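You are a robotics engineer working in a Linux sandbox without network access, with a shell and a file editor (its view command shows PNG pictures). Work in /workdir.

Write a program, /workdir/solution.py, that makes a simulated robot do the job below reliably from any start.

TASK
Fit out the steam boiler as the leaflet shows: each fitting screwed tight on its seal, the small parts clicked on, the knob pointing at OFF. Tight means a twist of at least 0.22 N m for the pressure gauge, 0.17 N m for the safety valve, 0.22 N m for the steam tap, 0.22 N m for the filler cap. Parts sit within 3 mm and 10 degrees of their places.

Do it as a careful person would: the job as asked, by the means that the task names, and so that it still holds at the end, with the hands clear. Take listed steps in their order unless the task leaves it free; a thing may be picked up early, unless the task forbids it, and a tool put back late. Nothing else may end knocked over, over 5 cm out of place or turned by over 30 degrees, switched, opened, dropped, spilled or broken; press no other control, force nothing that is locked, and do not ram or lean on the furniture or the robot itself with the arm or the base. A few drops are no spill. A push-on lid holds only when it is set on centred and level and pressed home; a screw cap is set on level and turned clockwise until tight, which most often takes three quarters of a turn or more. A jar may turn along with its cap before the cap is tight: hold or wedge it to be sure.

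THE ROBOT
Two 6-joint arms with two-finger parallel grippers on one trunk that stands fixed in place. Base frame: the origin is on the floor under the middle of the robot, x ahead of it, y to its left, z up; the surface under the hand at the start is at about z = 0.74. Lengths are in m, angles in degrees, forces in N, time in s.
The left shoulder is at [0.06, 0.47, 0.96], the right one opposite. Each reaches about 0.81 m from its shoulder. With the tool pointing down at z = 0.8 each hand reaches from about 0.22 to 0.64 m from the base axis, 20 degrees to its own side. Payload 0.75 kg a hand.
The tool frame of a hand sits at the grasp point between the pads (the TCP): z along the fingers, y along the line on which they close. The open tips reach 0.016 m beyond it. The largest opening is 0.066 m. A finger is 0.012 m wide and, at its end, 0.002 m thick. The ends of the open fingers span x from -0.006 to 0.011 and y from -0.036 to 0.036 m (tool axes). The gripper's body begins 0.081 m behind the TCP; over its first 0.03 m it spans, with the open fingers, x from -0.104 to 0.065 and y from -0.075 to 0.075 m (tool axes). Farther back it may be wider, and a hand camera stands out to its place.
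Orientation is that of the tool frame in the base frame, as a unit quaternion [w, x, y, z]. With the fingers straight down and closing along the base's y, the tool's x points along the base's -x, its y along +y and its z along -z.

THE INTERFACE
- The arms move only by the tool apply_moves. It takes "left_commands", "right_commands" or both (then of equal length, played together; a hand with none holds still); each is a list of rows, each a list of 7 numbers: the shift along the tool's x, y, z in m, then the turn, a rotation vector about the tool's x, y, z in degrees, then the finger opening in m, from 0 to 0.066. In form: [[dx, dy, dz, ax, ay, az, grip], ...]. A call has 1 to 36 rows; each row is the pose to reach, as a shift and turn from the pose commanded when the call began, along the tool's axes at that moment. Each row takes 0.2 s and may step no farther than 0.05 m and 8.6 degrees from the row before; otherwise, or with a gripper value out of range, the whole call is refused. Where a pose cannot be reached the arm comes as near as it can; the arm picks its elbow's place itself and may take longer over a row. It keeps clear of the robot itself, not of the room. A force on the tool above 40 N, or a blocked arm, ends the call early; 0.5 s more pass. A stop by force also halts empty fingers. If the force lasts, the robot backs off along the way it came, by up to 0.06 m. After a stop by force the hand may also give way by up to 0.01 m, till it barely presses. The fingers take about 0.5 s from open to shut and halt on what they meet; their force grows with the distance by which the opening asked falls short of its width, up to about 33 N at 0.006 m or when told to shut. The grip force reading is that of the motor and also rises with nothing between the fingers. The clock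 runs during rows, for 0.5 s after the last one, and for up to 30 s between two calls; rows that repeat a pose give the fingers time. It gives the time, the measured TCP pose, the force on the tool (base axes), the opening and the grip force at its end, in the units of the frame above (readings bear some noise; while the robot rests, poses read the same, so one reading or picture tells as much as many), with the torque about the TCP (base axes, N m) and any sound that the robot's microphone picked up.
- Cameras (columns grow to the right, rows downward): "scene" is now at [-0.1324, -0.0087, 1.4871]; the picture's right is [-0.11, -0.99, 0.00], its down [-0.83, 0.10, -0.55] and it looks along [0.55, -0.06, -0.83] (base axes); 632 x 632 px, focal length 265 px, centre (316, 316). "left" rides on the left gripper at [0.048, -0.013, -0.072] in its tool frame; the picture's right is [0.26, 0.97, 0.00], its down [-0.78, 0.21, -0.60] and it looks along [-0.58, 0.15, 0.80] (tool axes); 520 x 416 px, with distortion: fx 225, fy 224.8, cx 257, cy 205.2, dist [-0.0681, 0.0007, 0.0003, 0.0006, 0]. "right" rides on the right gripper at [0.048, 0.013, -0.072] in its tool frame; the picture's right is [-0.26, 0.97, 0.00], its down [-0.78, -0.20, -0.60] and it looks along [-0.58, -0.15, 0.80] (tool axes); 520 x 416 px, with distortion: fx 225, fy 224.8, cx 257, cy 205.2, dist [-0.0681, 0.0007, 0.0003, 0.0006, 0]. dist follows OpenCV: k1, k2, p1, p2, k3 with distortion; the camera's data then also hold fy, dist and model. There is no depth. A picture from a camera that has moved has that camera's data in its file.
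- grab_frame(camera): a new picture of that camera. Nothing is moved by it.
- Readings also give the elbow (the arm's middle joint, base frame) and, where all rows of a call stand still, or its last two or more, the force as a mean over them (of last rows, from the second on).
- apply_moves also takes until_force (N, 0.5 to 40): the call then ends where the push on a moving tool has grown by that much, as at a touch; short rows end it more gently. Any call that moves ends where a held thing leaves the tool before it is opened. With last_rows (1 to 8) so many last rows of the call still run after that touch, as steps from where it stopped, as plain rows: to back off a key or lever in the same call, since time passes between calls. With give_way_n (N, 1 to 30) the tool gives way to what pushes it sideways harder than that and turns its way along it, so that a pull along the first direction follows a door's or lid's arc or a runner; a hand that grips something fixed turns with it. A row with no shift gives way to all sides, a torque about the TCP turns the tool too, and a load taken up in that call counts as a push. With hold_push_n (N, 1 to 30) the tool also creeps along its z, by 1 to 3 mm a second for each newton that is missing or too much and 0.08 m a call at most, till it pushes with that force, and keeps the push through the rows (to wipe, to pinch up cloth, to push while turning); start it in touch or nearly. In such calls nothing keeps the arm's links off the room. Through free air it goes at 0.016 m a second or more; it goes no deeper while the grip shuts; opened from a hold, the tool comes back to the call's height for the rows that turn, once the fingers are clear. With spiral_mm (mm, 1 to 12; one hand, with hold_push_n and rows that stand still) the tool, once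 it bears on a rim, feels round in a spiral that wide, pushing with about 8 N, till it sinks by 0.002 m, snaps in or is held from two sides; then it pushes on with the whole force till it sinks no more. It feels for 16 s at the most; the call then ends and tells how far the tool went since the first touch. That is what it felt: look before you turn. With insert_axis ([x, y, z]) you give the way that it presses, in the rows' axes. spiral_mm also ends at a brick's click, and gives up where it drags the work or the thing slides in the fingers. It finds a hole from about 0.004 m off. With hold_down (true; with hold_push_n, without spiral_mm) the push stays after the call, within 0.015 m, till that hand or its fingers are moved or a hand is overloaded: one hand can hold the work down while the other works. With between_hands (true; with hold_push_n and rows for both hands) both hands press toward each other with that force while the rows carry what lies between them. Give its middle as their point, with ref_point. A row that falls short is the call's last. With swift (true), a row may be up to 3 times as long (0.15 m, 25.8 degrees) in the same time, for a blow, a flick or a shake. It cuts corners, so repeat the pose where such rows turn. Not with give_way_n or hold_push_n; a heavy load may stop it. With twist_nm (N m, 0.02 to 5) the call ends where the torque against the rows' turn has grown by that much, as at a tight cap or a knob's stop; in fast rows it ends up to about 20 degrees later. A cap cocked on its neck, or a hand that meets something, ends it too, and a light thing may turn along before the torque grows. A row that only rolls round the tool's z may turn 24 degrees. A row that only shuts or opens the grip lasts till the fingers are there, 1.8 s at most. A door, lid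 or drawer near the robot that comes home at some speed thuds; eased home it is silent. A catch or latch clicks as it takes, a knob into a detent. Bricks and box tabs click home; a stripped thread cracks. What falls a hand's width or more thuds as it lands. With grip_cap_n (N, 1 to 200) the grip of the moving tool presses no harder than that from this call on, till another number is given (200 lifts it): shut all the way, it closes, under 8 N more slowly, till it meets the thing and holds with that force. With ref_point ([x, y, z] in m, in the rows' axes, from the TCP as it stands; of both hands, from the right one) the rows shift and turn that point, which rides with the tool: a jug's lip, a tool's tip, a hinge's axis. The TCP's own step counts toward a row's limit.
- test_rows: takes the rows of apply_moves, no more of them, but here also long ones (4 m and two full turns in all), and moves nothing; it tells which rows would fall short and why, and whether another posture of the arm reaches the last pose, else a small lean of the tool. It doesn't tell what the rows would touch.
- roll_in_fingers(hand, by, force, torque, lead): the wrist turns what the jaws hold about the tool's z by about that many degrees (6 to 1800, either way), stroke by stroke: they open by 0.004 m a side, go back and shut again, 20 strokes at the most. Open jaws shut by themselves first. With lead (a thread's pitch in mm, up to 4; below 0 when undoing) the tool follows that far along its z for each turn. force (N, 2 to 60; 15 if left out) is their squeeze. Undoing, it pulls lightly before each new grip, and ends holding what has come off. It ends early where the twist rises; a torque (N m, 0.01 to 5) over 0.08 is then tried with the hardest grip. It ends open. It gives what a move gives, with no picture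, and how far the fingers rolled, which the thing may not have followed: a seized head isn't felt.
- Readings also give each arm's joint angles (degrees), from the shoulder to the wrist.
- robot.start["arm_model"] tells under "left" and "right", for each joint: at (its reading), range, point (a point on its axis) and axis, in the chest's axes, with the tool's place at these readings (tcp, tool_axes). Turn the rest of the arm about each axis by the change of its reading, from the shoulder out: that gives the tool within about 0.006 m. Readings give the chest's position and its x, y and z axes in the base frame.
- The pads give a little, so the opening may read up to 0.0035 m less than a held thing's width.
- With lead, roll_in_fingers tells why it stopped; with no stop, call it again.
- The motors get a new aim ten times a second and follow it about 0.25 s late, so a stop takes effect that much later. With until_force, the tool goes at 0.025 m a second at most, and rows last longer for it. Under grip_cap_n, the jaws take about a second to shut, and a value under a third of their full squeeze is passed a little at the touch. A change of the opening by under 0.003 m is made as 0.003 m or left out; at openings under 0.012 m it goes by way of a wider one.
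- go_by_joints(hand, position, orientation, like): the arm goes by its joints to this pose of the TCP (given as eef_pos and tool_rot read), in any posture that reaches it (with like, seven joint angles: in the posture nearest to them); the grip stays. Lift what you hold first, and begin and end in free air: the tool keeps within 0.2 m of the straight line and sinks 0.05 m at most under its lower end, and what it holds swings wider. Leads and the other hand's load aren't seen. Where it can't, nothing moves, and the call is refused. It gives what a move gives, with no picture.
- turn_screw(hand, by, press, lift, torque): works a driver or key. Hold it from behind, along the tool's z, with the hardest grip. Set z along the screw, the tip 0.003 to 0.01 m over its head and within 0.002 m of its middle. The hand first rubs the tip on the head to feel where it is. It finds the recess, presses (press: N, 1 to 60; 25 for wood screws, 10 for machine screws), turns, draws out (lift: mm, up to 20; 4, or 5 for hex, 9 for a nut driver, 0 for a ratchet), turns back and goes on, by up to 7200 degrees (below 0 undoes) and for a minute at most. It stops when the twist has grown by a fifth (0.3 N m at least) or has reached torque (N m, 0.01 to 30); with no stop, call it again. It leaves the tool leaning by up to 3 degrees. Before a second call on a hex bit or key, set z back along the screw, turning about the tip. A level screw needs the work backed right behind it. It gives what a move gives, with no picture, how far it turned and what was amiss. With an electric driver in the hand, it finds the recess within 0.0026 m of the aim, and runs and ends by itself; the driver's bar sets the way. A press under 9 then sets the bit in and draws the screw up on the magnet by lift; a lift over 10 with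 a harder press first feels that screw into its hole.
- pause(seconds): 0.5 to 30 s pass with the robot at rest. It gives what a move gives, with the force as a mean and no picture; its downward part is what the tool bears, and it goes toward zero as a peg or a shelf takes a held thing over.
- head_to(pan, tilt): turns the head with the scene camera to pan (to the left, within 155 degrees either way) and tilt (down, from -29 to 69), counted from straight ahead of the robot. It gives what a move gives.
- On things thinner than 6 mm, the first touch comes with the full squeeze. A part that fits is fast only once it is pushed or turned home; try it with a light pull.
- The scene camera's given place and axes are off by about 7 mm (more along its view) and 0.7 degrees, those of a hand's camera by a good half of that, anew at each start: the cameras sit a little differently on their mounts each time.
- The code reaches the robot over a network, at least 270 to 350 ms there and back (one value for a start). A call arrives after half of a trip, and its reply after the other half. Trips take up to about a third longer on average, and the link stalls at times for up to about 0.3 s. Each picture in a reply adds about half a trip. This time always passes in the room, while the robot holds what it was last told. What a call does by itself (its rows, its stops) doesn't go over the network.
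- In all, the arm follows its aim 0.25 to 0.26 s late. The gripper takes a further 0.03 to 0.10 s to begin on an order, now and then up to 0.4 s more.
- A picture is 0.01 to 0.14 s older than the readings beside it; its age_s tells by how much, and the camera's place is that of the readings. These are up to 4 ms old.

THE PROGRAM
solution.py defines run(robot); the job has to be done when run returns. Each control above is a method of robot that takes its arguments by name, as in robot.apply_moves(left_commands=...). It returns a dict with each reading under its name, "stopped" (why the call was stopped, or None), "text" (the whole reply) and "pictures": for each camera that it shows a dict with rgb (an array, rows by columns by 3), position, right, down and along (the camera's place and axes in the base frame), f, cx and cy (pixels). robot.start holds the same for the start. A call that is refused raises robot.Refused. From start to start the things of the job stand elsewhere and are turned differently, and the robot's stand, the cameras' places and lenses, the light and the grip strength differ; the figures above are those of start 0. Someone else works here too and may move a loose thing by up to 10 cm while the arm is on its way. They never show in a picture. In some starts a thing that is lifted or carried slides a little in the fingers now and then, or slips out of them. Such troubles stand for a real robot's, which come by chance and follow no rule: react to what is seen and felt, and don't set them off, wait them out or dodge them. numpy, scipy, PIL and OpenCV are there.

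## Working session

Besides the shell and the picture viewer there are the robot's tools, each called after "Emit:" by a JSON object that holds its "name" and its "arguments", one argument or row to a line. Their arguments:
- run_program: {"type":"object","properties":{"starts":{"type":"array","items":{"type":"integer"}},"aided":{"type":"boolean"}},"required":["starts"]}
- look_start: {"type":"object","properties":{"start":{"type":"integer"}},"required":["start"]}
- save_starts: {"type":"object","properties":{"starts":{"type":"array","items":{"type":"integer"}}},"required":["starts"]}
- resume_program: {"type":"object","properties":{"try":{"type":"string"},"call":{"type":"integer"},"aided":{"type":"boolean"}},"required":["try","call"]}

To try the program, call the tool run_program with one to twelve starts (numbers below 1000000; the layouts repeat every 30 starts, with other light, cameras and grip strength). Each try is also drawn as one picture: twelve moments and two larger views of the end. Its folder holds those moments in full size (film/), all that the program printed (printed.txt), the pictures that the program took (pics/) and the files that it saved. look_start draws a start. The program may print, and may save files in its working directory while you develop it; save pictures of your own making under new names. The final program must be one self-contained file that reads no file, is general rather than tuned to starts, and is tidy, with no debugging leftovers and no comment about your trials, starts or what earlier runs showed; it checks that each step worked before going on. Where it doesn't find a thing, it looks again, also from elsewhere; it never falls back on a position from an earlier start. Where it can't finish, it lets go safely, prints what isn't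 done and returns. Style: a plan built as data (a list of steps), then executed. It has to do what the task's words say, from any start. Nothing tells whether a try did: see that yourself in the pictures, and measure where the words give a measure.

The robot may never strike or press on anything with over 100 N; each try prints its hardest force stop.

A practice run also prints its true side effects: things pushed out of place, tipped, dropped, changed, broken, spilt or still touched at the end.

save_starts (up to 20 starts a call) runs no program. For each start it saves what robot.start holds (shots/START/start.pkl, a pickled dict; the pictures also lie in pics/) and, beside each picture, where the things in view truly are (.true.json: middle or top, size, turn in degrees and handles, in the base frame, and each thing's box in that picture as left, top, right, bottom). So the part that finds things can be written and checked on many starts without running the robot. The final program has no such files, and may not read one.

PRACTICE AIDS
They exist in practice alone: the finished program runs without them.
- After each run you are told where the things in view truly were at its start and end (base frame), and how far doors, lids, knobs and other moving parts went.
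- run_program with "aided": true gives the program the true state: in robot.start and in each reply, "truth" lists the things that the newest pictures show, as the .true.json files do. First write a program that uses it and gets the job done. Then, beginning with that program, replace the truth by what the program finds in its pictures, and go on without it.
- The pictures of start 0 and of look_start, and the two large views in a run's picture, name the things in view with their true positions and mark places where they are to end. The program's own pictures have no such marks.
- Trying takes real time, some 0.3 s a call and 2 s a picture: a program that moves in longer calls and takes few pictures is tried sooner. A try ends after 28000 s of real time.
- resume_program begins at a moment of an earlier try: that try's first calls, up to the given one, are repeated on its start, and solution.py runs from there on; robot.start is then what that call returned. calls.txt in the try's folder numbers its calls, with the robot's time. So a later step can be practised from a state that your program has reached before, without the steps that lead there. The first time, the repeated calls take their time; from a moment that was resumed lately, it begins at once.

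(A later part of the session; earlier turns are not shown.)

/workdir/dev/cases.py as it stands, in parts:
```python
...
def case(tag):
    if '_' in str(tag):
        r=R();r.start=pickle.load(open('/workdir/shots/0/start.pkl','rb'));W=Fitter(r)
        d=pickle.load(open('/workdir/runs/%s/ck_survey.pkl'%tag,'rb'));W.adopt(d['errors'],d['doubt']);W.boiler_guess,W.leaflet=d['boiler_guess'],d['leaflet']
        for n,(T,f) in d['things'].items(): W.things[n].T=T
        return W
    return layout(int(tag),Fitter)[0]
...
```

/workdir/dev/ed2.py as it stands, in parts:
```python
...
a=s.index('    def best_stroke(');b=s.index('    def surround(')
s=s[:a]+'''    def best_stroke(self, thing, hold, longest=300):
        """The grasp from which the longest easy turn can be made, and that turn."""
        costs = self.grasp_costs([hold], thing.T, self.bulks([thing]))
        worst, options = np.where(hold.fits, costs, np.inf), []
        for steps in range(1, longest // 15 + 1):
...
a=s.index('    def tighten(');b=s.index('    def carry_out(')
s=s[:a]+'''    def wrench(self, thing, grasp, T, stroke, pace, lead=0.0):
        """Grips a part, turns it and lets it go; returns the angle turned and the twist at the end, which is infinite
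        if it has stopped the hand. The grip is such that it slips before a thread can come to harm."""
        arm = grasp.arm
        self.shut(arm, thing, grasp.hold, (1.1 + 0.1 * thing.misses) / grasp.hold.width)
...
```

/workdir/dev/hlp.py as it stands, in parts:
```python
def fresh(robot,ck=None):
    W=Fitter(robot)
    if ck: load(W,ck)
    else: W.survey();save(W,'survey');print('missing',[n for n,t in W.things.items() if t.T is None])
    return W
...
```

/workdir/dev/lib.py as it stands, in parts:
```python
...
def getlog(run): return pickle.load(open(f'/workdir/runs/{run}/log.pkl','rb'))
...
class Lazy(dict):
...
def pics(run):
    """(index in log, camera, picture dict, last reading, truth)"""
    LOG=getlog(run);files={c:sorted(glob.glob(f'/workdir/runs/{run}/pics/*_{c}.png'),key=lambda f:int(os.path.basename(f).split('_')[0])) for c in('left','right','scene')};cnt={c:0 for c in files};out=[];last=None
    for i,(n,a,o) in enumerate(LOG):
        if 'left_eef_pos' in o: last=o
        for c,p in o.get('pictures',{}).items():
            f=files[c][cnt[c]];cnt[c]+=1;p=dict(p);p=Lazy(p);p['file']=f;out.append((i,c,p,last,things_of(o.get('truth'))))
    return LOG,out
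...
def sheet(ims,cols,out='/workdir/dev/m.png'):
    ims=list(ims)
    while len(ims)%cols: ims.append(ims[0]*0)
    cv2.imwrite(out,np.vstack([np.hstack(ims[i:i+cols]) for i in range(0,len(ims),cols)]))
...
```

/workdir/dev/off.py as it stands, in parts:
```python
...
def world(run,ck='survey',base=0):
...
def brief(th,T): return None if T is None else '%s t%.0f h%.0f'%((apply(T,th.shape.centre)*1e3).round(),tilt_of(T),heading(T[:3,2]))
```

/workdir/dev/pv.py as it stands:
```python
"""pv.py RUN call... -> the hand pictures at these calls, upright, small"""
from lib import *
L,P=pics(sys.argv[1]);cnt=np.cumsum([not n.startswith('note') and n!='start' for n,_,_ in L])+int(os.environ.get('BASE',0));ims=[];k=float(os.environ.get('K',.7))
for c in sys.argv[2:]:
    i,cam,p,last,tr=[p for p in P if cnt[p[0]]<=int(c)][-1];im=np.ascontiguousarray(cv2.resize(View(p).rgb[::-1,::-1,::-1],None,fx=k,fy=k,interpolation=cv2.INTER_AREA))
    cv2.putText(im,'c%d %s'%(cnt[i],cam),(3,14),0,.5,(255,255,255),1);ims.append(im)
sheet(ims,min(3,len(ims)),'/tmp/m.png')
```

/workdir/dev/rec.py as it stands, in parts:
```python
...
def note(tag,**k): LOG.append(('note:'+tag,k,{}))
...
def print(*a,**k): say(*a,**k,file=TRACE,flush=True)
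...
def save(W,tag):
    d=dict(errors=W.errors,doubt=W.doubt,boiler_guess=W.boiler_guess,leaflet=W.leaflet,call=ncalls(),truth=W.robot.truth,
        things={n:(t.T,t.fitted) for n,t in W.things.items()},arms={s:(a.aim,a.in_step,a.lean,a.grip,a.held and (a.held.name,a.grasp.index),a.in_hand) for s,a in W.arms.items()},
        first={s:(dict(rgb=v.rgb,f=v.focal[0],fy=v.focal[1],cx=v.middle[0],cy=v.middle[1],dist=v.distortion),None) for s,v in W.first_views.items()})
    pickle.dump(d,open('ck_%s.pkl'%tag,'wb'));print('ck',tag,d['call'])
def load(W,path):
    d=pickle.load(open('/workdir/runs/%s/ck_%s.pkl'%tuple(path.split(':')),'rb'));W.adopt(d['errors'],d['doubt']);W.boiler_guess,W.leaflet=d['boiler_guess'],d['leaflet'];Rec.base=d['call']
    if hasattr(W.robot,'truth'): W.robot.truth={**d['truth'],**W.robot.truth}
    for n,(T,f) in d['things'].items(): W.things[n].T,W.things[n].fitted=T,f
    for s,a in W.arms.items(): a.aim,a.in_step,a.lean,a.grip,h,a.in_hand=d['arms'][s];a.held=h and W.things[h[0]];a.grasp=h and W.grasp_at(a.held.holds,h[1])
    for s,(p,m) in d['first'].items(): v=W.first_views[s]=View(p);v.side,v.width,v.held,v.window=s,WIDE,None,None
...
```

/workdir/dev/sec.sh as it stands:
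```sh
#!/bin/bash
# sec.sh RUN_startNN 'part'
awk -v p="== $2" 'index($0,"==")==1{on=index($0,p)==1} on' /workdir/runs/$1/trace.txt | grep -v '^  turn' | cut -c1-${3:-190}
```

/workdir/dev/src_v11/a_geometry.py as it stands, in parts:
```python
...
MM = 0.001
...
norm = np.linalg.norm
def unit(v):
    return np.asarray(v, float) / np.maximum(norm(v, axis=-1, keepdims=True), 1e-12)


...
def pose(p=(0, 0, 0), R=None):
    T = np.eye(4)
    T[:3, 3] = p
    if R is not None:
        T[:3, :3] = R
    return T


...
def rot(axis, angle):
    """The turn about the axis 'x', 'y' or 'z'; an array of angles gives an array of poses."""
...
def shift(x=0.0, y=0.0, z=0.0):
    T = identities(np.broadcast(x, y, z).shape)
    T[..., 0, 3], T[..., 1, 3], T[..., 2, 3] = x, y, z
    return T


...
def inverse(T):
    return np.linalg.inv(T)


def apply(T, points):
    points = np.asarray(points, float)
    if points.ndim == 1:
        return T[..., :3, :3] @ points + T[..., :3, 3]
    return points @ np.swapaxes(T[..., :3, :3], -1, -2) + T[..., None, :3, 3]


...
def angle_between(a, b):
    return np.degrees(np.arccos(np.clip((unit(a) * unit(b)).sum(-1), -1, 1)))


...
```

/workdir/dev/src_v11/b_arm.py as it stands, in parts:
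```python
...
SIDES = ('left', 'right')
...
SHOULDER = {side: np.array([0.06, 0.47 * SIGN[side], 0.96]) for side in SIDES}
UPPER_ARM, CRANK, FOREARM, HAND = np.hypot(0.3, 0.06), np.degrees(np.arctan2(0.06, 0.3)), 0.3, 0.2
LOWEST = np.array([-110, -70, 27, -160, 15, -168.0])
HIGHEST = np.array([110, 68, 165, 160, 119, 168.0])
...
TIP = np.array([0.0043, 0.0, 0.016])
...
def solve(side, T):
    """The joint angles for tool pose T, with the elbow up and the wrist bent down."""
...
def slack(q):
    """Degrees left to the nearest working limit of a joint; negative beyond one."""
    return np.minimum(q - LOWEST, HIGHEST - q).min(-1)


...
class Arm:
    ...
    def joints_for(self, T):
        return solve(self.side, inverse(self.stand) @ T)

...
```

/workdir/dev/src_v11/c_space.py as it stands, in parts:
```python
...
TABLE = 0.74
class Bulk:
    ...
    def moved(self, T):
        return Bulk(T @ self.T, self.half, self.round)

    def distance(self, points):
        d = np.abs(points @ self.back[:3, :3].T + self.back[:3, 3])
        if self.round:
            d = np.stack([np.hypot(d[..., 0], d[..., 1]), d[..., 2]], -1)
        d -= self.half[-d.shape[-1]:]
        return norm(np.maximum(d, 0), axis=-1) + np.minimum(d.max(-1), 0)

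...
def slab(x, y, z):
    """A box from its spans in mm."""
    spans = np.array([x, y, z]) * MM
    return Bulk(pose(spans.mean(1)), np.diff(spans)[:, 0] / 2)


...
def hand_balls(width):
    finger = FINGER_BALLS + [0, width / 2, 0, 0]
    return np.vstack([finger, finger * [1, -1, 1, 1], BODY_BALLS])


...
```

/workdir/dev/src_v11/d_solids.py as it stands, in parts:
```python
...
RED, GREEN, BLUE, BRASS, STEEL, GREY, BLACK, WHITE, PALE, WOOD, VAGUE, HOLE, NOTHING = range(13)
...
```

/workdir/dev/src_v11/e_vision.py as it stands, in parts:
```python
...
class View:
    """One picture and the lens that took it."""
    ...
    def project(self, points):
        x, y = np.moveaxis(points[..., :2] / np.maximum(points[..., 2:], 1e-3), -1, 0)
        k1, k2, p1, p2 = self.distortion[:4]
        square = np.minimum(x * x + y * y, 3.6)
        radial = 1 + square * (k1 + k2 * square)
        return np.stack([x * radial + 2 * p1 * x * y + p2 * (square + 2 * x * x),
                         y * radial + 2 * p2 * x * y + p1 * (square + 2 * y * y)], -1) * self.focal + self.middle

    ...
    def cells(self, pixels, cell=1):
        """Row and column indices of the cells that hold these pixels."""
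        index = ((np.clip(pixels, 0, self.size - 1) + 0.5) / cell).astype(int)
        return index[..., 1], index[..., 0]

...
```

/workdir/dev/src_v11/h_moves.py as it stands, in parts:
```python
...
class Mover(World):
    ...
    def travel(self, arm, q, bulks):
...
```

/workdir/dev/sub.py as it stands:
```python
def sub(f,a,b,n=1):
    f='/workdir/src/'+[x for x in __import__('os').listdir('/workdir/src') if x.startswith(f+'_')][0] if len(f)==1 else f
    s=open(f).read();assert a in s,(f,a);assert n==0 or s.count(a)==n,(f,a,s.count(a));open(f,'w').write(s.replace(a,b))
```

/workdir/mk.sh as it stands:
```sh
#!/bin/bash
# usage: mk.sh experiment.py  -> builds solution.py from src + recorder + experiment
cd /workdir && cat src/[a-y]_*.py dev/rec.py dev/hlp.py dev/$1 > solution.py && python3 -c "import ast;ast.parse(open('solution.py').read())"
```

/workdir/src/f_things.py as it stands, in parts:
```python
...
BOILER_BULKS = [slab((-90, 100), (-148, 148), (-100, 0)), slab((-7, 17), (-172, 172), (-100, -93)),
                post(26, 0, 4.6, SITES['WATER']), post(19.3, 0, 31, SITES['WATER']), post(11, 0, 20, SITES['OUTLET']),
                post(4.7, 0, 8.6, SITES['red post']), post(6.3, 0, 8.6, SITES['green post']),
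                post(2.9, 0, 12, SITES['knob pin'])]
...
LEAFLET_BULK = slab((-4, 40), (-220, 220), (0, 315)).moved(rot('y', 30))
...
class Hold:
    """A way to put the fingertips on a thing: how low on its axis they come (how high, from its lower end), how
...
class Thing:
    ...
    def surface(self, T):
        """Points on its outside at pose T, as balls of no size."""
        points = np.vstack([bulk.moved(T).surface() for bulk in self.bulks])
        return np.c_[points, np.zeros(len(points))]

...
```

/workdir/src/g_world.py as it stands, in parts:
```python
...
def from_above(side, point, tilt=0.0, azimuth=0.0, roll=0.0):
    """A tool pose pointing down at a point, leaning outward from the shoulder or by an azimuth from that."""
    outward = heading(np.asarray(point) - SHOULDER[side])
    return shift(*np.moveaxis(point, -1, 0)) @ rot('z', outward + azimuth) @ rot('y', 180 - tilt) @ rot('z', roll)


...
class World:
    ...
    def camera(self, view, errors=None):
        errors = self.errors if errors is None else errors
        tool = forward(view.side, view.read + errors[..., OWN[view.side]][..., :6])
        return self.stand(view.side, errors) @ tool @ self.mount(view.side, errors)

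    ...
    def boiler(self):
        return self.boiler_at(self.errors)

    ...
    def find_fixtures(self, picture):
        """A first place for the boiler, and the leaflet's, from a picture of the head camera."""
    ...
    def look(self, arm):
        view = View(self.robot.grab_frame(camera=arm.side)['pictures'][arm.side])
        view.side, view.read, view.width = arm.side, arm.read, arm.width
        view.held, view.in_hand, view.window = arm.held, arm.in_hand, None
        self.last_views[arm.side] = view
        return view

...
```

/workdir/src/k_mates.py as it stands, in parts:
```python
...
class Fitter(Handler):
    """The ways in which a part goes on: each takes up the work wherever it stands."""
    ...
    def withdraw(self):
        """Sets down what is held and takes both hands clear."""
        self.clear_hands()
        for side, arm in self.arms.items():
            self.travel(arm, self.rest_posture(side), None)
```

View /tmp/m.png

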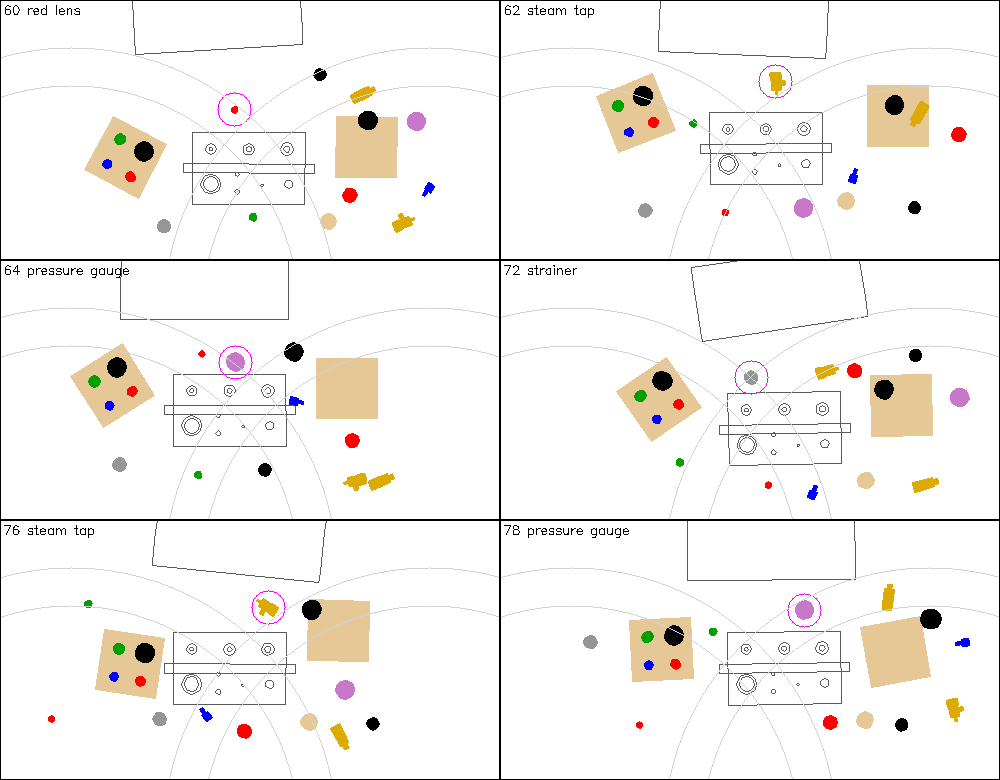

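View /workdir/runs/086_start67/pics/006_scene.png

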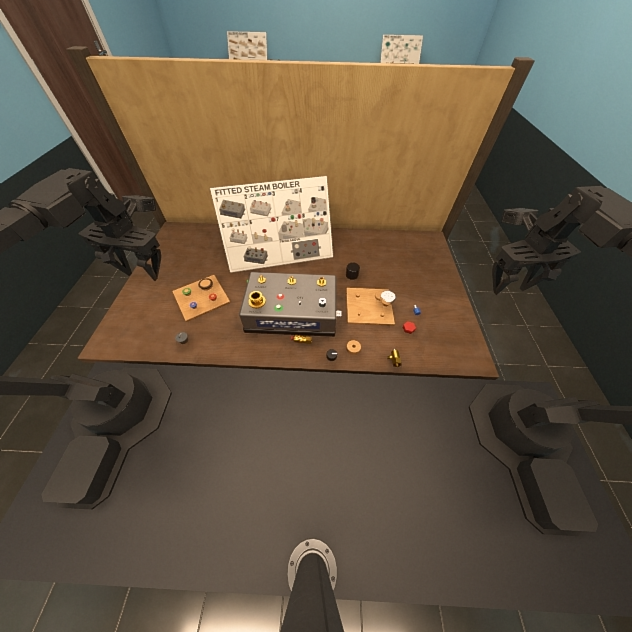

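```bash
cd /workdir/dev; cat > t91.py <<'E'
from lib import *
L,P=pics('086_start67')
class R: start=L[0][2]
W=Fitter(R())
p=[p for p in P if p[1]=='scene'][-1][2]
old=search
def search(*a,**k):
    r=old(*a,**k);print(r);return r
print(W.find_fixtures(p),W.boiler_guess[:3,3],W.leaflet[:3,3])
v=View(p);print(v.rgb[290:294,300:304].mean((0,1)),v.maps[GREY,290:294,300:304].mean(),v.rgb[450:460,300:310].mean((0,1)),v.rgb[255:258,275:280].mean((0,1)), v.rgb[300:310,150:160].mean((0,1)))
print({n:a['centre'] for n,a in P[0][4].items() if 'boiler' in n})
E
python3 t91.py; cat cs.py; python3 cs.py 086_start60 125-130;  python3 cs.py 086_start64 131-135
```

```text
False [0.44 0.12 0.84] [0.69 0.19 0.74]
[175.94 155.   133.56] 123.5625 [106.2   91.68  77.65] [243.27 215.8  179.67] [131.21  89.63  56.95]
{}
from lib import *
run=sys.argv[1]
LOG=getlog(run);calls=[(n,k,o) for n,k,o in LOG if not n.startswith('note') and n!='start']
for rng in sys.argv[2:]:
    a,b=map(int,(rng+'-'+rng).split('-')[:2])
    for i in range(a,b+1):
        n,k,o=calls[i-1]
        if n=='grab_frame': print(i,'pic',k['camera']);continue
        s='left' if 'left_commands' in k or k.get('hand')=='left' else 'right';rows=k.get(s+'_commands',[[0]*7])
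        w,x,y,z=o[s+'_tool_rot'];T=pose(o[s+'_eef_pos'],Rotation.from_quat([x,y,z,w]).as_matrix())
        print(i,n[:2],s[0],len(rows),'p',(T[:3,3]*1e3).round(),'q',solve(s,T).round(),'F',np.round(o[s+'_contact_force']),'w%.1f/%.1f g%.0f'%(o[s+'_gripper_width']*1e3,rows[-1][6]*1e3,o[s+'_grasp_force']),(o['stopped'] or '')[8:70])
125 ap l 2 p [612.  43. 823.] q [-40.  64.  34.   8.  51. -61.] F [-10.  10.   2.] w27.4/0.0 g32 
126 ap l 2 p [612.  43. 820.] q [-40.  65.  34.   8.  50. -61.] F [-12.  10.   3.] w27.4/0.0 g32 
127 ap l 36 p [612.  45. 816.] q [-39.  65.  35.   8.  50. -60.] F [-7.  7. -1.] w27.4/0.0 g32 in row 19 (left hand): the force on the tool passed its limit 
128 ap l 1 p [612.  45. 816.] q [-39.  65.  35.   8.  50. -60.] F [-7.  6. -2.] w27.4/0.0 g32 
129 ap l 12 p [612.  46. 824.] q [-39.  64.  34.   8.  51. -60.] F [-9.  6.  0.] w27.4/0.0 g32 in row 8 (left hand): the force on the tool passed its limit a
130 ap l 1 p [612.  46. 824.] q [-39.  64.  34.   8.  51. -60.] F [-8.  7. -0.] w27.4/0.0 g32 
131 ap l 2 p [641.  36. 848.] q [-37.  64.  34.  -1.  41.  -0.] F [ 2. -2.  3.] w26.3/0.0 g33 
132 ap l 2 p [639.  38. 842.] q [-37.  64.  34.  -1.  41.  -0.] F [-22.  17.   2.] w26.3/0.0 g33 
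133 ap l 34 p [640.  41. 837.] q [-36.  64.  34.  -2.  42.   1.] F [-14.  10.  -2.] w26.3/0.0 g33 in row 19 (left hand): the force on the tool passed its limit 
134 ap l 1 p [640.  41. 837.] q [-36.  64.  34.  -2.  42.   1.] F [-13.  11.  -1.] w26.3/0.0 g33 
135 ap l 12 p [639.  42. 865.] q [-36.  63.  31.  -2.  47.   0.] F [10. -7. -9.] w26.3/0.0 g32 
```

```bash
cd /workdir/dev; cat > t92.py <<'E'
from lib import *
D=[];S=[]
for f in sorted(glob.glob('/workdir/runs/0[4-8]?_start*/log.pkl')):
    L=pickle.load(open(f,'rb'));prev={}
    for n,k,o in L:
        if 'left_eef_pos' not in o: continue
        for s in SIDES:
            w,x,y,z=o[s+'_tool_rot']
            if s+'_commands' in k and o[s+'_joint angles' if s+'_joint angles' in o else s+'_joint_angles'][3]<60:
                q=solve(s,pose(o[s+'_eef_pos'],Rotation.from_quat([x,y,z,w]).as_matrix()));F=np.array(o[s+'_contact_force']);r=rot('z',q[0])[:3,0]
                st='passed its limit' in (o['stopped'] or '')
                if s in prev: D.append(np.r_[q[2],F@r,F[2],(q-prev[s])[[1,2,4]],st])
                if st: S.append((f.split('/')[-2],q.round().tolist()))
                prev[s]=q
            elif s+'_commands' in k: prev.pop(s,0)
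D=np.array(D);print(len(D))
for s in S: print(s)
np.save('/tmp/D.npy',D)
for lo in range(26,60,3):
    m=(D[:,0]>=lo)&(D[:,0]<lo+3)
    if m.any(): print(lo,m.sum(),np.quantile(D[m,1],[0,.02,.5,.98,1]).round())
E
python3 t92.py
```

```text
8790
('063_start2', [-50.0, 51.0, 56.0, 22.0, 30.0, 149.0])
('067_start3', [50.0, 49.0, 51.0, -33.0, 60.0, 65.0])
('067_start8', [-50.0, 49.0, 59.0, 2.0, 35.0, 2.0])
('068_start37', [55.0, 50.0, 46.0, -27.0, 64.0, -127.0])
('069_start33', [35.0, 50.0, 50.0, -4.0, 76.0, 132.0])
('069_start33', [35.0, 50.0, 49.0, -4.0, 77.0, 131.0])
('069_start33', [35.0, 51.0, 47.0, -4.0, 78.0, 131.0])
('069_start33', [35.0, 51.0, 46.0, -4.0, 79.0, 131.0])
('069_start33', [35.0, 52.0, 45.0, -3.0, 79.0, 131.0])
('069_start33', [35.0, 52.0, 45.0, -3.0, 80.0, 131.0])
('069_start33', [35.0, 52.0, 44.0, -3.0, 80.0, 131.0])
('069_start33', [35.0, 53.0, 43.0, -3.0, 81.0, 131.0])
('069_start33', [35.0, 53.0, 43.0, -3.0, 82.0, 131.0])
('069_start33', [35.0, 53.0, 42.0, -3.0, 83.0, 130.0])
('069_start33', [-58.0, 47.0, 58.0, 17.0, 59.0, 134.0])
('069_start38', [-51.0, 41.0, 60.0, 3.0, 78.0, 109.0])
('069_start42', [-68.0, 48.0, 58.0, 28.0, 55.0, 114.0])
('072_start69', [-3.0, 56.0, 36.0, -24.0, 78.0, 79.0])
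('079_start69', [-12.0, 56.0, 36.0, 13.0, 86.0, 94.0])
('081_start69', [12.0, 50.0, 37.0, -19.0, 90.0, -119.0])
('083_start63', [52.0, 54.0, 37.0, -20.0, 50.0, -151.0])
('083_start69', [-43.0, 52.0, 53.0, -25.0, 38.0, 129.0])
('086_start60', [-39.0, 65.0, 35.0, 8.0, 50.0, -60.0])
('086_start60', [-39.0, 64.0, 34.0, 8.0, 51.0, -60.0])
('086_start64', [-36.0, 64.0, 34.0, -2.0, 42.0, 1.0])
('086_start84', [-34.0, 63.0, 40.0, -5.0, 46.0, -54.0])
26 40 [-34. -33. -15.  35.  36.]
29 88 [-36. -35. -26.  31.  36.]
32 146 [-35. -35. -17.  27.  33.]
35 179 [-35. -34.  -5.  36.  39.]
38 267 [-35. -33.  -5.  34.  39.]
41 392 [-33. -32.  -4.  32.  37.]
44 482 [-33. -30.  -1.  33.  36.]
47 887 [-33. -29.  -2.  32.  35.]
50 899 [-30. -29.  -1.  31.  34.]
53 1720 [-33. -28.  -2.  29.  33.]
56 2664 [-39. -27.  -3.  24.  32.]
59 994 [-29. -26.  -2.  26.  31.]
```

```bash
cd /workdir/dev; ./sec.sh 086_start72 'ready strainer' | head -5; python3 cs.py 086_start72 53-58; K=0.64 python3 pv.py 086_start72 55 57 60; cp /tmp/m.png /tmp/m1.png;  K=0.64 python3 pv.py 086_start76 120 129 195; cp /tmp/m.png /tmp/m2.png; K=0.64 python3 pv.py 086_start78 116 119 124; python3 -c "
import cv2,numpy as np
cv2.imwrite('/tmp/m.png',np.vstack([cv2.imread(f) for f in('/tmp/m1.png','/tmp/m2.png','/tmp/m.png')]))"
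```

```text
== ready strainer t118 c50
 take safety valve c52 right hold 0 lean 14 [0.292, -0.462, 0.753] y103.0 t89
strainer, try 1: the safety valve is not where it was
 take safety valve c68 right hold 0 lean 14 [0.34, -0.378, 0.753] y161.0 t90
strainer, try 2: the safety valve is not where it was
53 ap r 14 p [ 302. -483.  805.] q [-17.   7. 141.  26.  41.  44.] F [ 2. -3.  6.] w39.0/39.0 g0 
54 pic right
55 ap r 1 p [ 302. -483.  804.] q [-17.   8. 141.  26.  41.  44.] F [ 8. -1. -2.] w39.0/39.0 g0 
56 ap r 10 p [ 300. -482.  844.] q [-17.  -0. 139.  23.  50.  48.] F [ -1.   0. -10.] w39.0/39.0 g0 
57 ap r 3 p [ 300. -480.  926.] q [-17. -12. 132.  20.  68.  54.] F [-0. -2. -9.] w39.0/39.0 g0 
58 ap r 14 p [ 294. -415. 1062.] q [  9. -22. 112.   5.  91.  -0.] F [ 2. -0. -8.] w65.9/66.0 g0 
```

View /tmp/m.png

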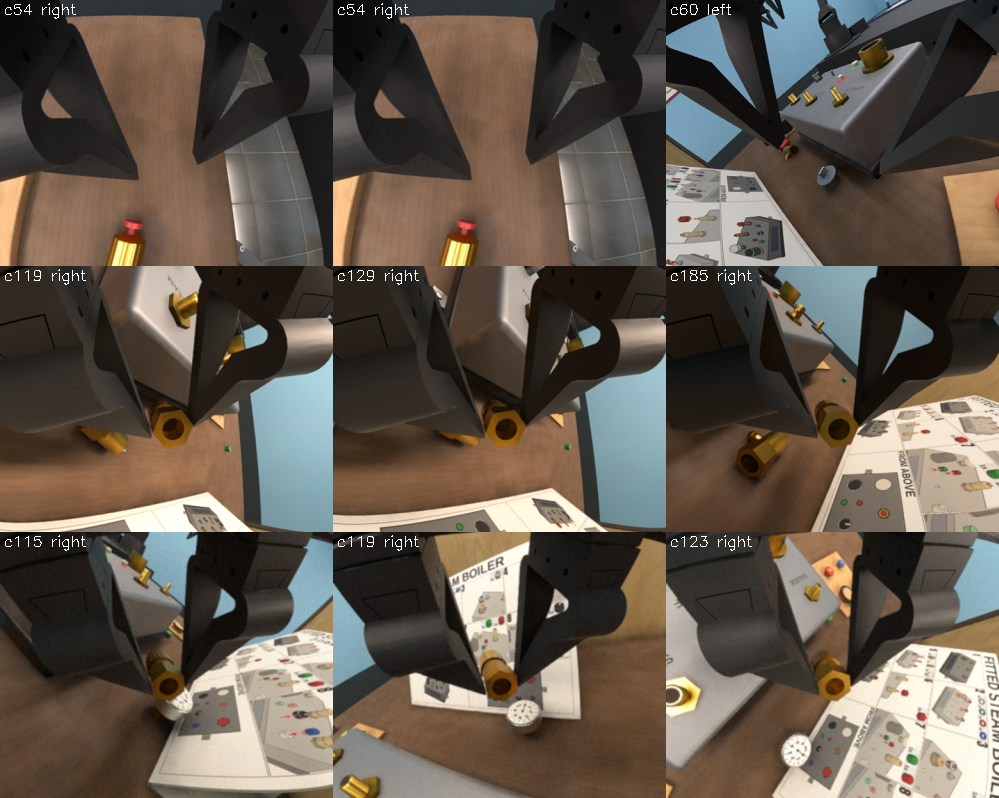

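```bash
cd /workdir/dev; cat > t93.py <<'E'
from cases import *
st=pickle.load(open('/workdir/shots/0/start.pkl','rb'));m=st['arm_model']['left'];print([ (k,v['range']) if isinstance(v,dict) else k for k,v in m.items()] if isinstance(m,dict) else m)
try: print([j['range'] for j in m['joints']])
except Exception as e: pass
def best(W,arm,end,load,width,p,bulks,hi=68,lo=27):
    balls=np.vstack([hand_balls(width)]);rng=np.random.default_rng(0)
    H=HIGHEST.copy();H[1]=hi;L=LOWEST.copy();L[2]=lo
    def score(a):
        T=from_above(arm.side,p,*a.T)@pose(-end);q=arm.joints_for(T)
        w=norm(T[:,:3,3]-HAND*T[:,:3,2]-SHOULDER[arm.side],axis=1)
        s=np.minimum(np.minimum(q-L,H-q)[:,[0,1,3,4,5]].min(1)*3,(0.606*np.cos(np.radians(lo-11.3)/2)-w)*1e3)
        pts=apply(T,balls[:,:3]);g=np.min([(b.distance(pts)-balls[:,3]).min(1) for b in bulks]+[(pts[...,2]-TABLE-balls[:,3]).min(1)]+[b.distance(apply(T,load[:,:3])).min(1) for b in bulks],0)
        return np.minimum(s,g*1e3-1.5)
    a=rng.uniform([0,-80,-180],[85,80,180],(600,3));s=score(a)
    for k in(10,6,4,2,1):
        i=np.argsort(-s)[:15];b=np.repeat(a[i],10,0)+rng.normal(size=(150,3))*k*[.6,1,2];a=np.vstack([a[i],b]);s=np.r_[s[i],score(b)]
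    return s.max(),a[s.argmax()]
for run,p in(('086_start62',(.666,-.035,.749)),('086_start76',(.655,.0,.749)),('086_start64',(.615,-.003,.752)),('086_start60',(.597,.015,.749))):
    W=case(run);bulks=[LEAFLET_BULK.moved(W.leaflet)]+[b.moved(W.boiler) for b in BOILER_BULKS];print(run,W.boiler[:2,3])
    v=W.things['safety valve'];h=Hold(1,27,leans=(90,150),high=11)
    for side,arm in W.arms.items():
        out=[]
        for ang in(0,20,37,52,67,82):
            ih=pose(TIP-[0,0,.0055])@rot('y',ang)@shift(z=-.004);r=[]
            for sg in(1,-1):
                ih=pose(TIP-[0,0,.0055])@rot('y',sg*ang)@shift(z=-.004)
                r.append(best(W,arm,apply(ih,[0,0,.063]),v.surface(ih)[::4],.027,np.array(p),bulks,71))
            s,a=max(r,key=lambda t:t[0]);out.append('%d: %.0f/%.0f %s'%(ang,r[0][0],r[1][0],a.round().astype(int)))
        print(' ',side,' | '.join(out))
E
time python3 t93.py
```

```text
['at', 'range', 'point', 'axis', 'slides', 'tcp', 'tool_axes']
086_start62 [ 0.49 -0.04]
  left 0: -19/-19 [ 54 -26 146] | 20: -25/-19 [ 57 -22 160] | 37: -21/-21 [ 62 -21   1] | 52: -22/-30 [ 67 -17  -5] | 67: -32/-33 [ 72  -4 -91] | 82: -36/-37 [ 51  20 -52]
  right 0: -4/-4 [  32   12 -133] | 20: -5/-5 [36  0 49] | 37: -7/-10 [59 34  9] | 52: -6/-17 [58 30  1] | 67: -7/-16 [60 24  4] | 82: -9/-22 [54  0 49]
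086_start76 [0.49 0.05]
  left 0: -11/-11 [ 35 -12 133] | 20: -13/-14 [40 -6  0] | 37: -18/-19 [45 -2  2] | 52: -14/-23 [ 61 -28  -5] | 67: -15/-23 [ 66 -25 -10] | 82: -18/-27 [ 66 -17 -10]
  right 0: 1/1 [ 56  35 -83] | 20: -0/2 [ 50  26 -81] | 37: -3/-1 [ 51  22 -72] | 52: -9/-4 [  56   18 -154] | 67: -14/-10 [ 46  11 -63] | 82: -15/-19 [65  7 67]
086_start64 [0.49 0.05]
  left 0: -9/-9 [ 39 -36 -60] | 20: -5/-9 [ 37 -22 -40] | 37: -7/-7 [ 35  -5 142] | 52: -13/-13 [ 37  -2 128] | 67: -19/-22 [45  3 -2] | 82: -25/-26 [43 -2  2]
  right 0: 0/0 [51 43 90] | 20: 4/1 [51 36 97] | 37: 3/2 [64 30 89] | 52: -2/-0 [  63   29 -107] | 67: -14/-6 [ 47  24 -67] | 82: -19/-13 [ 41  13 -74]
086_start60 [0.44 0.  ]
  left 0: 9/9 [ 49 -49  78] | 20: 8/7 [ 29   6 -31] | 37: 3/6 [ 31 -10 122] | 52: 5/4 [ 60 -40 -21] | 67: 4/-1 [ 54 -26 -75] | 82: 4/-7 [ 54 -19 -71]
  right 0: 3/3 [32 22 60] | 20: 3/4 [  33   15 -123] | 37: 0/1 [  37   18 -107] | 52: 0/-2 [59 35 16] | 67: -1/-8 [62 31 20] | 82: -2/-14 [55 14 66]
real	0m40.442s
user	0m39.135s
sys	0m0.787s
```

```bash
cd /workdir/dev; python3 -c "
import pickle
st=pickle.load(open('/workdir/shots/0/start.pkl','rb'));print(st['arm_model']['left']['range'])"; python3 cs.py 086_start76 126-128 141-142 154-155 168-169 179-180 195-196 | cut -c1-100; python3 - <<'E'
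from off import *
W,V=world('086_start76')
for c in(116,129,158,199):
    t=V(c).truth.get('steam tap');print(c,t and {k:t[k] for k in t if k not in('name',)})
print(brief(W.things['steam tap'],W.things['steam tap'].T),W.things['steam tap'].T.round(3))
E
```

```text
[[-175.0, 175.0], [-104.0, 70.0], [0.0, 0.0], [2.0, 178.0], [-175.0, 175.0], [-105.0, 126.0], [-175.0, 175.0]]
126 ap r 2 p [645. -59. 805.] q [ 26.  68.  41.  59.  40. 162.] F [-8. -5.  4.] w27.4/0.0 g33 
127 ap r 28 p [652. -86. 809.] q [ 23.  66.  45.  62.  42. 156.] F [ 20.  12. -10.] w27.4/0.0 g33 
128 ap r 7 p [652. -87. 835.] q [ 24.  63.  45.  57.  43. 162.] F [-1. -1. -8.] w27.4/0.0 g33 
141 ap r 2 p [638. -50. 816.] q [  32.   67.   33.   18.   44. -150.] F [-18. -11.   2.] w27.4/0.0 g
142 ap r 34 p [647. -81. 820.] q [  29.   63.   41.   22.   41. -156.] F [28. 17. -7.] w27.4/0.0 g33
154 ap r 2 p [670. -64. 813.] q [  29.   68.   35.   28.   35. -139.] F [-26. -13.   5.] w27.4/0.0 g
155 ap r 36 p [662. -78. 812.] q [  29.   63.   46.   33.   30. -145.] F [ 28.  15. -10.] w27.4/0.0 
168 ap r 2 p [643. -64. 804.] q [ 26.  66.  45.  61.  39. 160.] F [-25. -10.   6.] w27.4/0.0 g33 
169 ap r 28 p [650. -94. 808.] q [ 23.  64.  48.  63.  41. 154.] F [ 25.  12. -10.] w27.4/0.0 g34 
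179 ap r 2 p [669. -76. 801.] q [  29.   66.   41.   32.   31. -124.] F [-13.  -6.   5.] w27.4/0.0 g
180 ap r 36 p [657. -90. 804.] q [  28.   61.   52.   39.   26. -132.] F [26. 12. -9.] w27.4/0.0 g33
195 ap r 2 p [667. -76. 801.] q [  29.   66.   42.   33.   30. -125.] F [6. 2. 2.] w27.4/0.0 g33 
196 ap r 36 p [652. -90. 799.] q [  28.   60.   53.   39.   26. -132.] F [ 25.  13. -10.] w27.4/0.0 
116 None
129 {'centre': [0.652, -0.047, 0.751], 'size': [0.04, 0.032, 0.057], 'yaw': 164.0, 'tilt': 95, 'foot_top_z': [0.726, 0.777]}
158 {'centre': [0.652, -0.048, 0.751], 'size': [0.04, 0.032, 0.057], 'yaw': 165.0, 'tilt': 95, 'foot_top_z': [0.726, 0.777]}
199 {'centre': [0.629, -0.068, 0.751], 'size': [0.04, 0.032, 0.057], 'yaw': -152.0, 'tilt': 95, 'foot_top_z': [0.726, 0.777]}
[653. -39. 751.] t96 h59 [[-0.81 -0.28  0.51  0.64]
 [ 0.44  0.28  0.85 -0.07]
 [-0.38  0.92 -0.1   0.76]
 [ 0.    0.    0.    1.  ]]
```

```bash
cd /workdir/dev; cat > t94.py <<'E'
exec(open('t93.py').read().split('for run,p in')[0])
BB=[slab((-88, 98), (-145.6, 145.6), (-100, -1.5))]+BOILER_BULKS[-6:]+[BOILER_BULKS[3],BOILER_BULKS[4]]
run,side=sys.argv[1:3];W=case(run);bulks=[LEAFLET_BULK.moved(W.leaflet)]+[b.moved(W.boiler) for b in BB];print(run,W.boiler[:2,3].round(3).tolist())
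v=W.things['safety valve'];arm=W.arms[side];ih=pose(TIP-[0,0,.0055])@rot('y',37)@shift(z=-.004)
xs=eval(sys.argv[3]);ys=eval(sys.argv[4]);print('     ',ys)
for x in xs[::-1]: print(x,['%.0f (%.0f %.0f %.0f)'%(s,*a) for y in ys for s,a in[best(W,arm,apply(ih,[0,0,.063]),v.surface(ih)[::4],.027,np.array([x,y,.749]),bulks,70)]],flush=True)
E
(python3 t94.py 086_start62 right "[.61,.63,.65,.67,.69]" "[-.03,-.05,-.07,-.09,-.11]"; python3 t94.py 086_start76 right "[.61,.63,.65,.67,.69]" "[.04,.02,0,-.02,-.04]") > /tmp/a.txt & python3 t94.py 086_start64 left "[.61,.63,.65,.67,.69]" "[.1,.08,.06,.04,.02]" > /tmp/b.txt; wait; cat /tmp/a.txt /tmp/b.txt
```

```text
['at', 'range', 'point', 'axis', 'slides', 'tcp', 'tool_axes']
086_start62 [0.49, -0.041]
      [-0.03, -0.05, -0.07, -0.09, -0.11]
0.69 ['-6 (57 20 15)', '1 (55 24 4)', '3 (55 26 9)', '6 (51 29 1)', '14 (41 24 127)']
0.67 ['-7 (59 30 11)', '-2 (54 32 3)', '0 (57 36 9)', '6 (57 37 17)', '13 (60 35 39)']
0.65 ['-5 (36 -5 51)', '-2 (35 -11 33)', '2 (33 -7 38)', '4 (34 27 98)', '14 (62 36 62)']
0.63 ['-1 (35 -3 25)', '2 (34 -6 13)', '3 (32 -17 8)', '6 (31 23 68)', '15 (61 40 77)']
0.61 ['-1 (34 16 37)', '-1 (29 2 26)', '1 (26 -8 25)', '3 (33 37 77)', '12 (56 45 100)']
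['at', 'range', 'point', 'axis', 'slides', 'tcp', 'tool_axes']
086_start76 [0.489, 0.055]
      [0.04, 0.02, 0, -0.02, -0.04]
0.69 ['-23 (69 7 71)', '-15 (59 11 122)', '-6 (52 13 132)', '3 (66 16 37)', '14 (67 13 48)']
0.67 ['-24 (58 16 122)', '-15 (50 17 133)', '-5 (62 22 20)', '7 (67 19 52)', '18 (64 17 61)']
0.65 ['-23 (50 14 103)', '-13 (44 10 95)', '-3 (64 25 46)', '9 (63 23 66)', '20 (59 21 73)']
0.63 ['-19 (44 3 60)', '-13 (45 21 104)', '0 (66 27 77)', '12 (61 26 85)', '20 (55 27 86)']
0.61 ['-14 (42 -7 16)', '-11 (69 30 80)', '1 (63 31 93)', '11 (56 32 102)', '15 (40 34 123)']
['at', 'range', 'point', 'axis', 'slides', 'tcp', 'tool_axes']
086_start64 [0.485, 0.055]
      [0.1, 0.08, 0.06, 0.04, 0.02]
0.69 ['11 (48 -27 -1)', '8 (48 -23 3)', '5 (55 -24 -10)', '2 (56 -21 -7)', '-3 (60 -19 -13)']
0.67 ['8 (48 -37 -5)', '7 (53 -36 -5)', '4 (54 -33 -4)', '-0 (53 -29 1)', '-4 (55 -26 1)']
0.65 ['6 (38 -35 -120)', '4 (31 7 -43)', '1 (34 -2 -53)', '-2 (35 7 -49)', '-7 (38 4 -47)']
0.63 ['8 (30 -22 -70)', '6 (31 -11 -15)', '4 (32 4 -30)', '1 (34 -4 -45)', '-4 (37 -7 -11)']
0.61 ['7 (30 -34 -73)', '4 (26 5 -20)', '4 (29 -11 -34)', '2 (33 -14 -36)', '-1 (35 -14 -29)']
```

```bash
cd /workdir; cat > dev/e31.py <<'E'
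def main(robot):
    W=fresh(robot,'086_start76:survey');W.withdraw()
    L,R=W.arms['left'],W.arms['right']
    c=np.array([.45,-.10,1.08])
    best=None
    for tilt in range(40,100,5):
      for az in range(-60,61,5):
        for roll in range(-180,180,30):
            T=from_above('left',np.array([.42,.10,1.12]),tilt,az,roll);q=L.joints_for(T)
            cam=T@L.mount;e=angle_between(cam[:3,2],c+[0,0,.10]-cam[:3,3])+100*abs(cam[2,3]-1.19)
            if slack(q)>3 and (best is None or e<best[0]): best=e,q
    print(best);W.travel(L,best[1],None)
    for roll in(-135,-90,-45,0,45,90):
        T=shift(*c)@rot('z',roll+20)@rot('y',180);W.travel(R,R.joints_for(T),None);v=W.look(L);note('hand',T=inverse(W.camera(v))@R.tool,width=R.width,q=R.q)
    W.withdraw()
E
./mk.sh e31.py; grep "^ck survey" runs/086_start76/trace.txt
```

```text
ck survey 52
```

Emit:
{"name": "resume_program", "arguments": {
  "try": "086_start76",
  "call": 52,
  "aided": true
}}

```text
start 76: the program ran to its end; ended at 159 s after 17 calls; force stops 0; side effects: none; picture: runs/087_start76/film.png
truly, at the start (base frame, m): blue seal middle [0.472, 0.359, 0.764], turned -99.0 degrees; red seal middle [0.461, 0.289, 0.764], turned -99.0 degrees; green seal middle [0.546, 0.347, 0.764], turned -99.0 degrees; black seal middle [0.535, 0.278, 0.764], turned -99.0 degrees; strainer middle [0.361, 0.238, 0.759], turned 127.0 degrees; pressure gauge middle [0.437, -0.251, 0.762], turned -163.0 degrees; safety valve middle [0.313, -0.238, 0.753], turned 29.0 degrees; filler cap middle [0.649, -0.16, 0.773], turned 72.0 degrees; red handwheel middle [0.329, 0.016, 0.748], turned 164.0 degrees; red lamp lens middle [0.361, 0.524, 0.748], turned -179.0 degrees; green lamp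 lens middle [0.663, 0.428, 0.748], turned -5.0 degrees; heat knob middle [0.348, -0.323, 0.75], turned -92.0 degrees; blue outlet stopper middle [0.374, 0.117, 0.75], turned 136.0 degrees; stopper stand middle [0.355, -0.155, 0.75], turned -90.0 degrees; fitting board middle [0.594, -0.232, 0.75], turned -91.0 degrees; seal board middle [0.506, 0.318, 0.754], turned -99.0 degrees
truly, at the end (base frame, m): black seal middle [0.535, 0.278, 0.764], turned -99.0 degrees; strainer middle [0.361, 0.238, 0.759], turned 127.0 degrees; pressure gauge middle [0.437, -0.251, 0.762], turned -163.0 degrees; safety valve middle [0.313, -0.238, 0.753], turned 29.0 degrees; filler cap middle [0.649, -0.16, 0.773], turned 72.0 degrees; red handwheel middle [0.329, 0.016, 0.748], turned 164.0 degrees; heat knob middle [0.348, -0.323, 0.75], turned -92.0 degrees; blue outlet stopper middle [0.374, 0.117, 0.75], turned 136.0 degrees; seal board middle [0.506, 0.318, 0.754], turned -99.0 degrees; stopper stand middle [0.355, -0.155, 0.75], turned -90.0 degrees
```

```bash
cd /workdir/dev; cat > t95.py <<'E'
from lib import *
L=getlog('087_start76');files=sorted(glob.glob('/workdir/runs/087_start76/pics/*_left.png'));H=[(k,L[i-1][2]['pictures']['left']) for i,(n,k,o) in enumerate(L) if n=='note:hand'];ims=[]
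for (k,p),f in zip(H,files[-6:]):
    p=Lazy(p);p['file']=f;v=View(p);B=hand_balls(k['width']);c=apply(k['T'],B[:,:3]);uv=v.project(c);m=v.project(apply(k['T'],[0,0,-.115]));s=1.35
    g=(255*(v.rgb[:,:,::-1]/255)**.55).astype(np.uint8);im=cv2.warpAffine(g,np.array([[s,0,165-s*m[0]],[0,s,165-s*m[1]]]),(330,330),flags=cv2.INTER_CUBIC)
    mask=np.zeros((330,330),np.uint8)
    for ci,r in zip(c,B[:,3]):
        if r<.0045: continue
        a=unit(np.cross(ci,[0,1,0]));b=unit(np.cross(ci,a));t=np.linspace(0,6.28,24)[:,None];cv2.fillPoly(mask,[((v.project(ci+r*(a*np.cos(t)+b*np.sin(t)))-m)*s+165).round().astype(np.int32)],1)
    cv2.drawContours(im,cv2.findContours(mask,cv2.RETR_LIST,cv2.CHAIN_APPROX_NONE)[0],-1,(0,0,255),1);ims.append(im)
sheet(ims,3,'/tmp/m.png')
E
python3 t95.py
```

```text
(no output)
```

View /tmp/m.png

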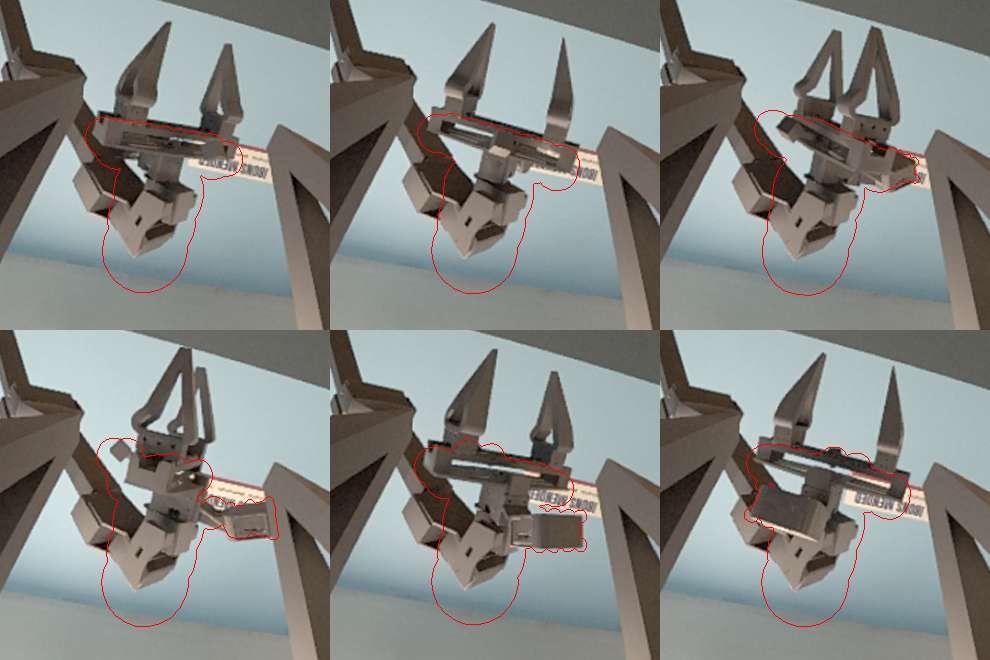

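```bash
cd /workdir/dev; python3 - <<'E'
from sub import sub
sub('c',"body += [(55, y, -88, 18) for y in (-14, 14)] + [(38, 0, -97, 16)]","body += [(54, y, -81, 13) for y in (-15, 15)]")
sub('c',"body += [(0, 0, z, 48) for z in (-145, -180, -215)]","body += [(0, 0, -128, 30), (0, 0, -155, 32), (0, 0, -180, 35), (0, 0, -205, 35)]")
E
python3 t95.py; (python3 t94.py 086_start62 right "[.61,.63,.65,.67,.69]" "[-.03,-.05,-.07,-.09,-.11]"; python3 t94.py 086_start76 right "[.61,.63,.65,.67,.69]" "[.04,.02,0,-.02,-.04]") > /tmp/a.txt & python3 t94.py 086_start64 left "[.61,.63,.65,.67,.69]" "[.1,.08,.06,.04,.02]" > /tmp/b.txt; wait; cat /tmp/a.txt /tmp/b.txt | grep -v range
```

```text
086_start62 [0.49, -0.041]
      [-0.03, -0.05, -0.07, -0.09, -0.11]
0.69 ['-0 (58 19 11)', '3 (55 17 67)', '7 (54 25 11)', '11 (52 27 9)', '15 (40 22 119)']
0.67 ['-3 (58 28 12)', '0 (57 31 13)', '3 (58 34 17)', '6 (56 36 20)', '13 (60 35 39)']
0.65 ['-5 (37 -5 50)', '-1 (34 -3 48)', '2 (32 -1 49)', '5 (31 7 62)', '13 (63 36 62)']
0.63 ['-1 (36 -2 11)', '2 (34 -2 13)', '3 (33 13 16)', '6 (30 20 62)', '14 (61 40 75)']
0.61 ['-1 (34 16 35)', '0 (30 12 33)', '1 (26 -8 23)', '4 (32 35 73)', '13 (58 45 96)']
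086_start76 [0.489, 0.055]
      [0.04, 0.02, 0, -0.02, -0.04]
0.69 ['-17 (68 7 23)', '-10 (63 7 65)', '-3 (53 11 125)', '3 (49 13 131)', '14 (66 14 49)']
0.67 ['-18 (63 16 10)', '-11 (53 17 131)', '-5 (62 23 22)', '7 (68 19 53)', '18 (63 17 60)']
0.65 ['-24 (47 -1 63)', '-13 (44 10 95)', '-3 (64 26 45)', '9 (64 22 70)', '20 (59 21 73)']
0.63 ['-18 (44 3 59)', '-12 (42 16 89)', '-0 (66 27 76)', '11 (60 27 84)', '20 (54 26 88)']
0.61 ['-14 (42 0 23)', '-11 (40 8 21)', '-0 (63 31 95)', '11 (58 32 100)', '15 (40 34 124)']
086_start64 [0.485, 0.055]
      [0.1, 0.08, 0.06, 0.04, 0.02]
0.69 ['14 (50 -26 -9)', '12 (52 -24 -11)', '8 (57 -23 -18)', '5 (57 -19 -14)', '1 (58 -12 -64)']
0.67 ['11 (51 -36 -14)', '8 (52 -33 -12)', '5 (56 -31 -13)', '2 (54 -27 -10)', '-2 (58 -25 -13)']
0.65 ['7 (35 -32 -110)', '3 (34 -5 -2)', '1 (33 1 -53)', '-3 (50 -34 -7)', '-7 (53 -31 -9)']
0.63 ['9 (29 -4 -14)', '7 (29 4 -31)', '4 (31 2 -35)', '-0 (35 -9 -9)', '-3 (36 -6 -50)']
0.61 ['8 (28 -28 -60)', '5 (30 -23 -34)', '5 (31 -16 -39)', '2 (33 -15 -37)', '-2 (35 -14 -28)']
```

```bash
cd /workdir/dev; cat > t96.py <<'E'
from lib import *
L=getlog('087_start76');files=sorted(glob.glob('/workdir/runs/087_start76/pics/*_left.png'));H=[(k,L[i-1][2]['pictures']['left']) for i,(n,k,o) in enumerate(L) if n=='note:hand'];ims=[]
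g=np.stack(np.meshgrid(np.arange(-120,90,1.5),np.arange(-100,100,1.5),np.arange(-160,25,1.5),indexing='ij'),-1);occ=np.ones(g.shape[:3],bool)
for (k,p),f in zip(H,files[-6:]):
    p=Lazy(p);p['file']=f;v=View(p);r=v.rgb.astype(float);bg=(r[...,2]>r[...,0]*.92)&(r[...,1]>60)|(r[...,1]>150)
    print((inverse(k['T'])[:3,3]*1e3).round());occ&=~bg[v.cells(v.project(apply(k['T'],g.reshape(-1,3)*MM)))].reshape(occ.shape)
B=hand_balls(.066)*1e3
for ax,keep in((1,0),(0,1)):
    a=occ.sum(ax).T;im=cv2.cvtColor(cv2.resize((255-np.clip(a*6+(a>0)*40,0,230)).astype(np.uint8),None,fx=3.6,fy=3.6,interpolation=0),cv2.COLOR_GRAY2BGR)
    for b in B: cv2.circle(im,(int((b[keep]-g[0,0,0,keep]+.75)*2.4),int((b[2]+160.75)*2.4)),max(1,int(b[3]*2.4)),(0,0,255),1)
    ims.append(im)
cv2.imwrite('/tmp/m.png',np.hstack(ims))
E
python3 t96.py
```

```text
[ 262. -153.  -30.]
[291.  75. -32.]
[152. 258. -38.]
[-74. 290. -42.]
[-259.  152.  -37.]
[-290.  -74.  -43.]
```

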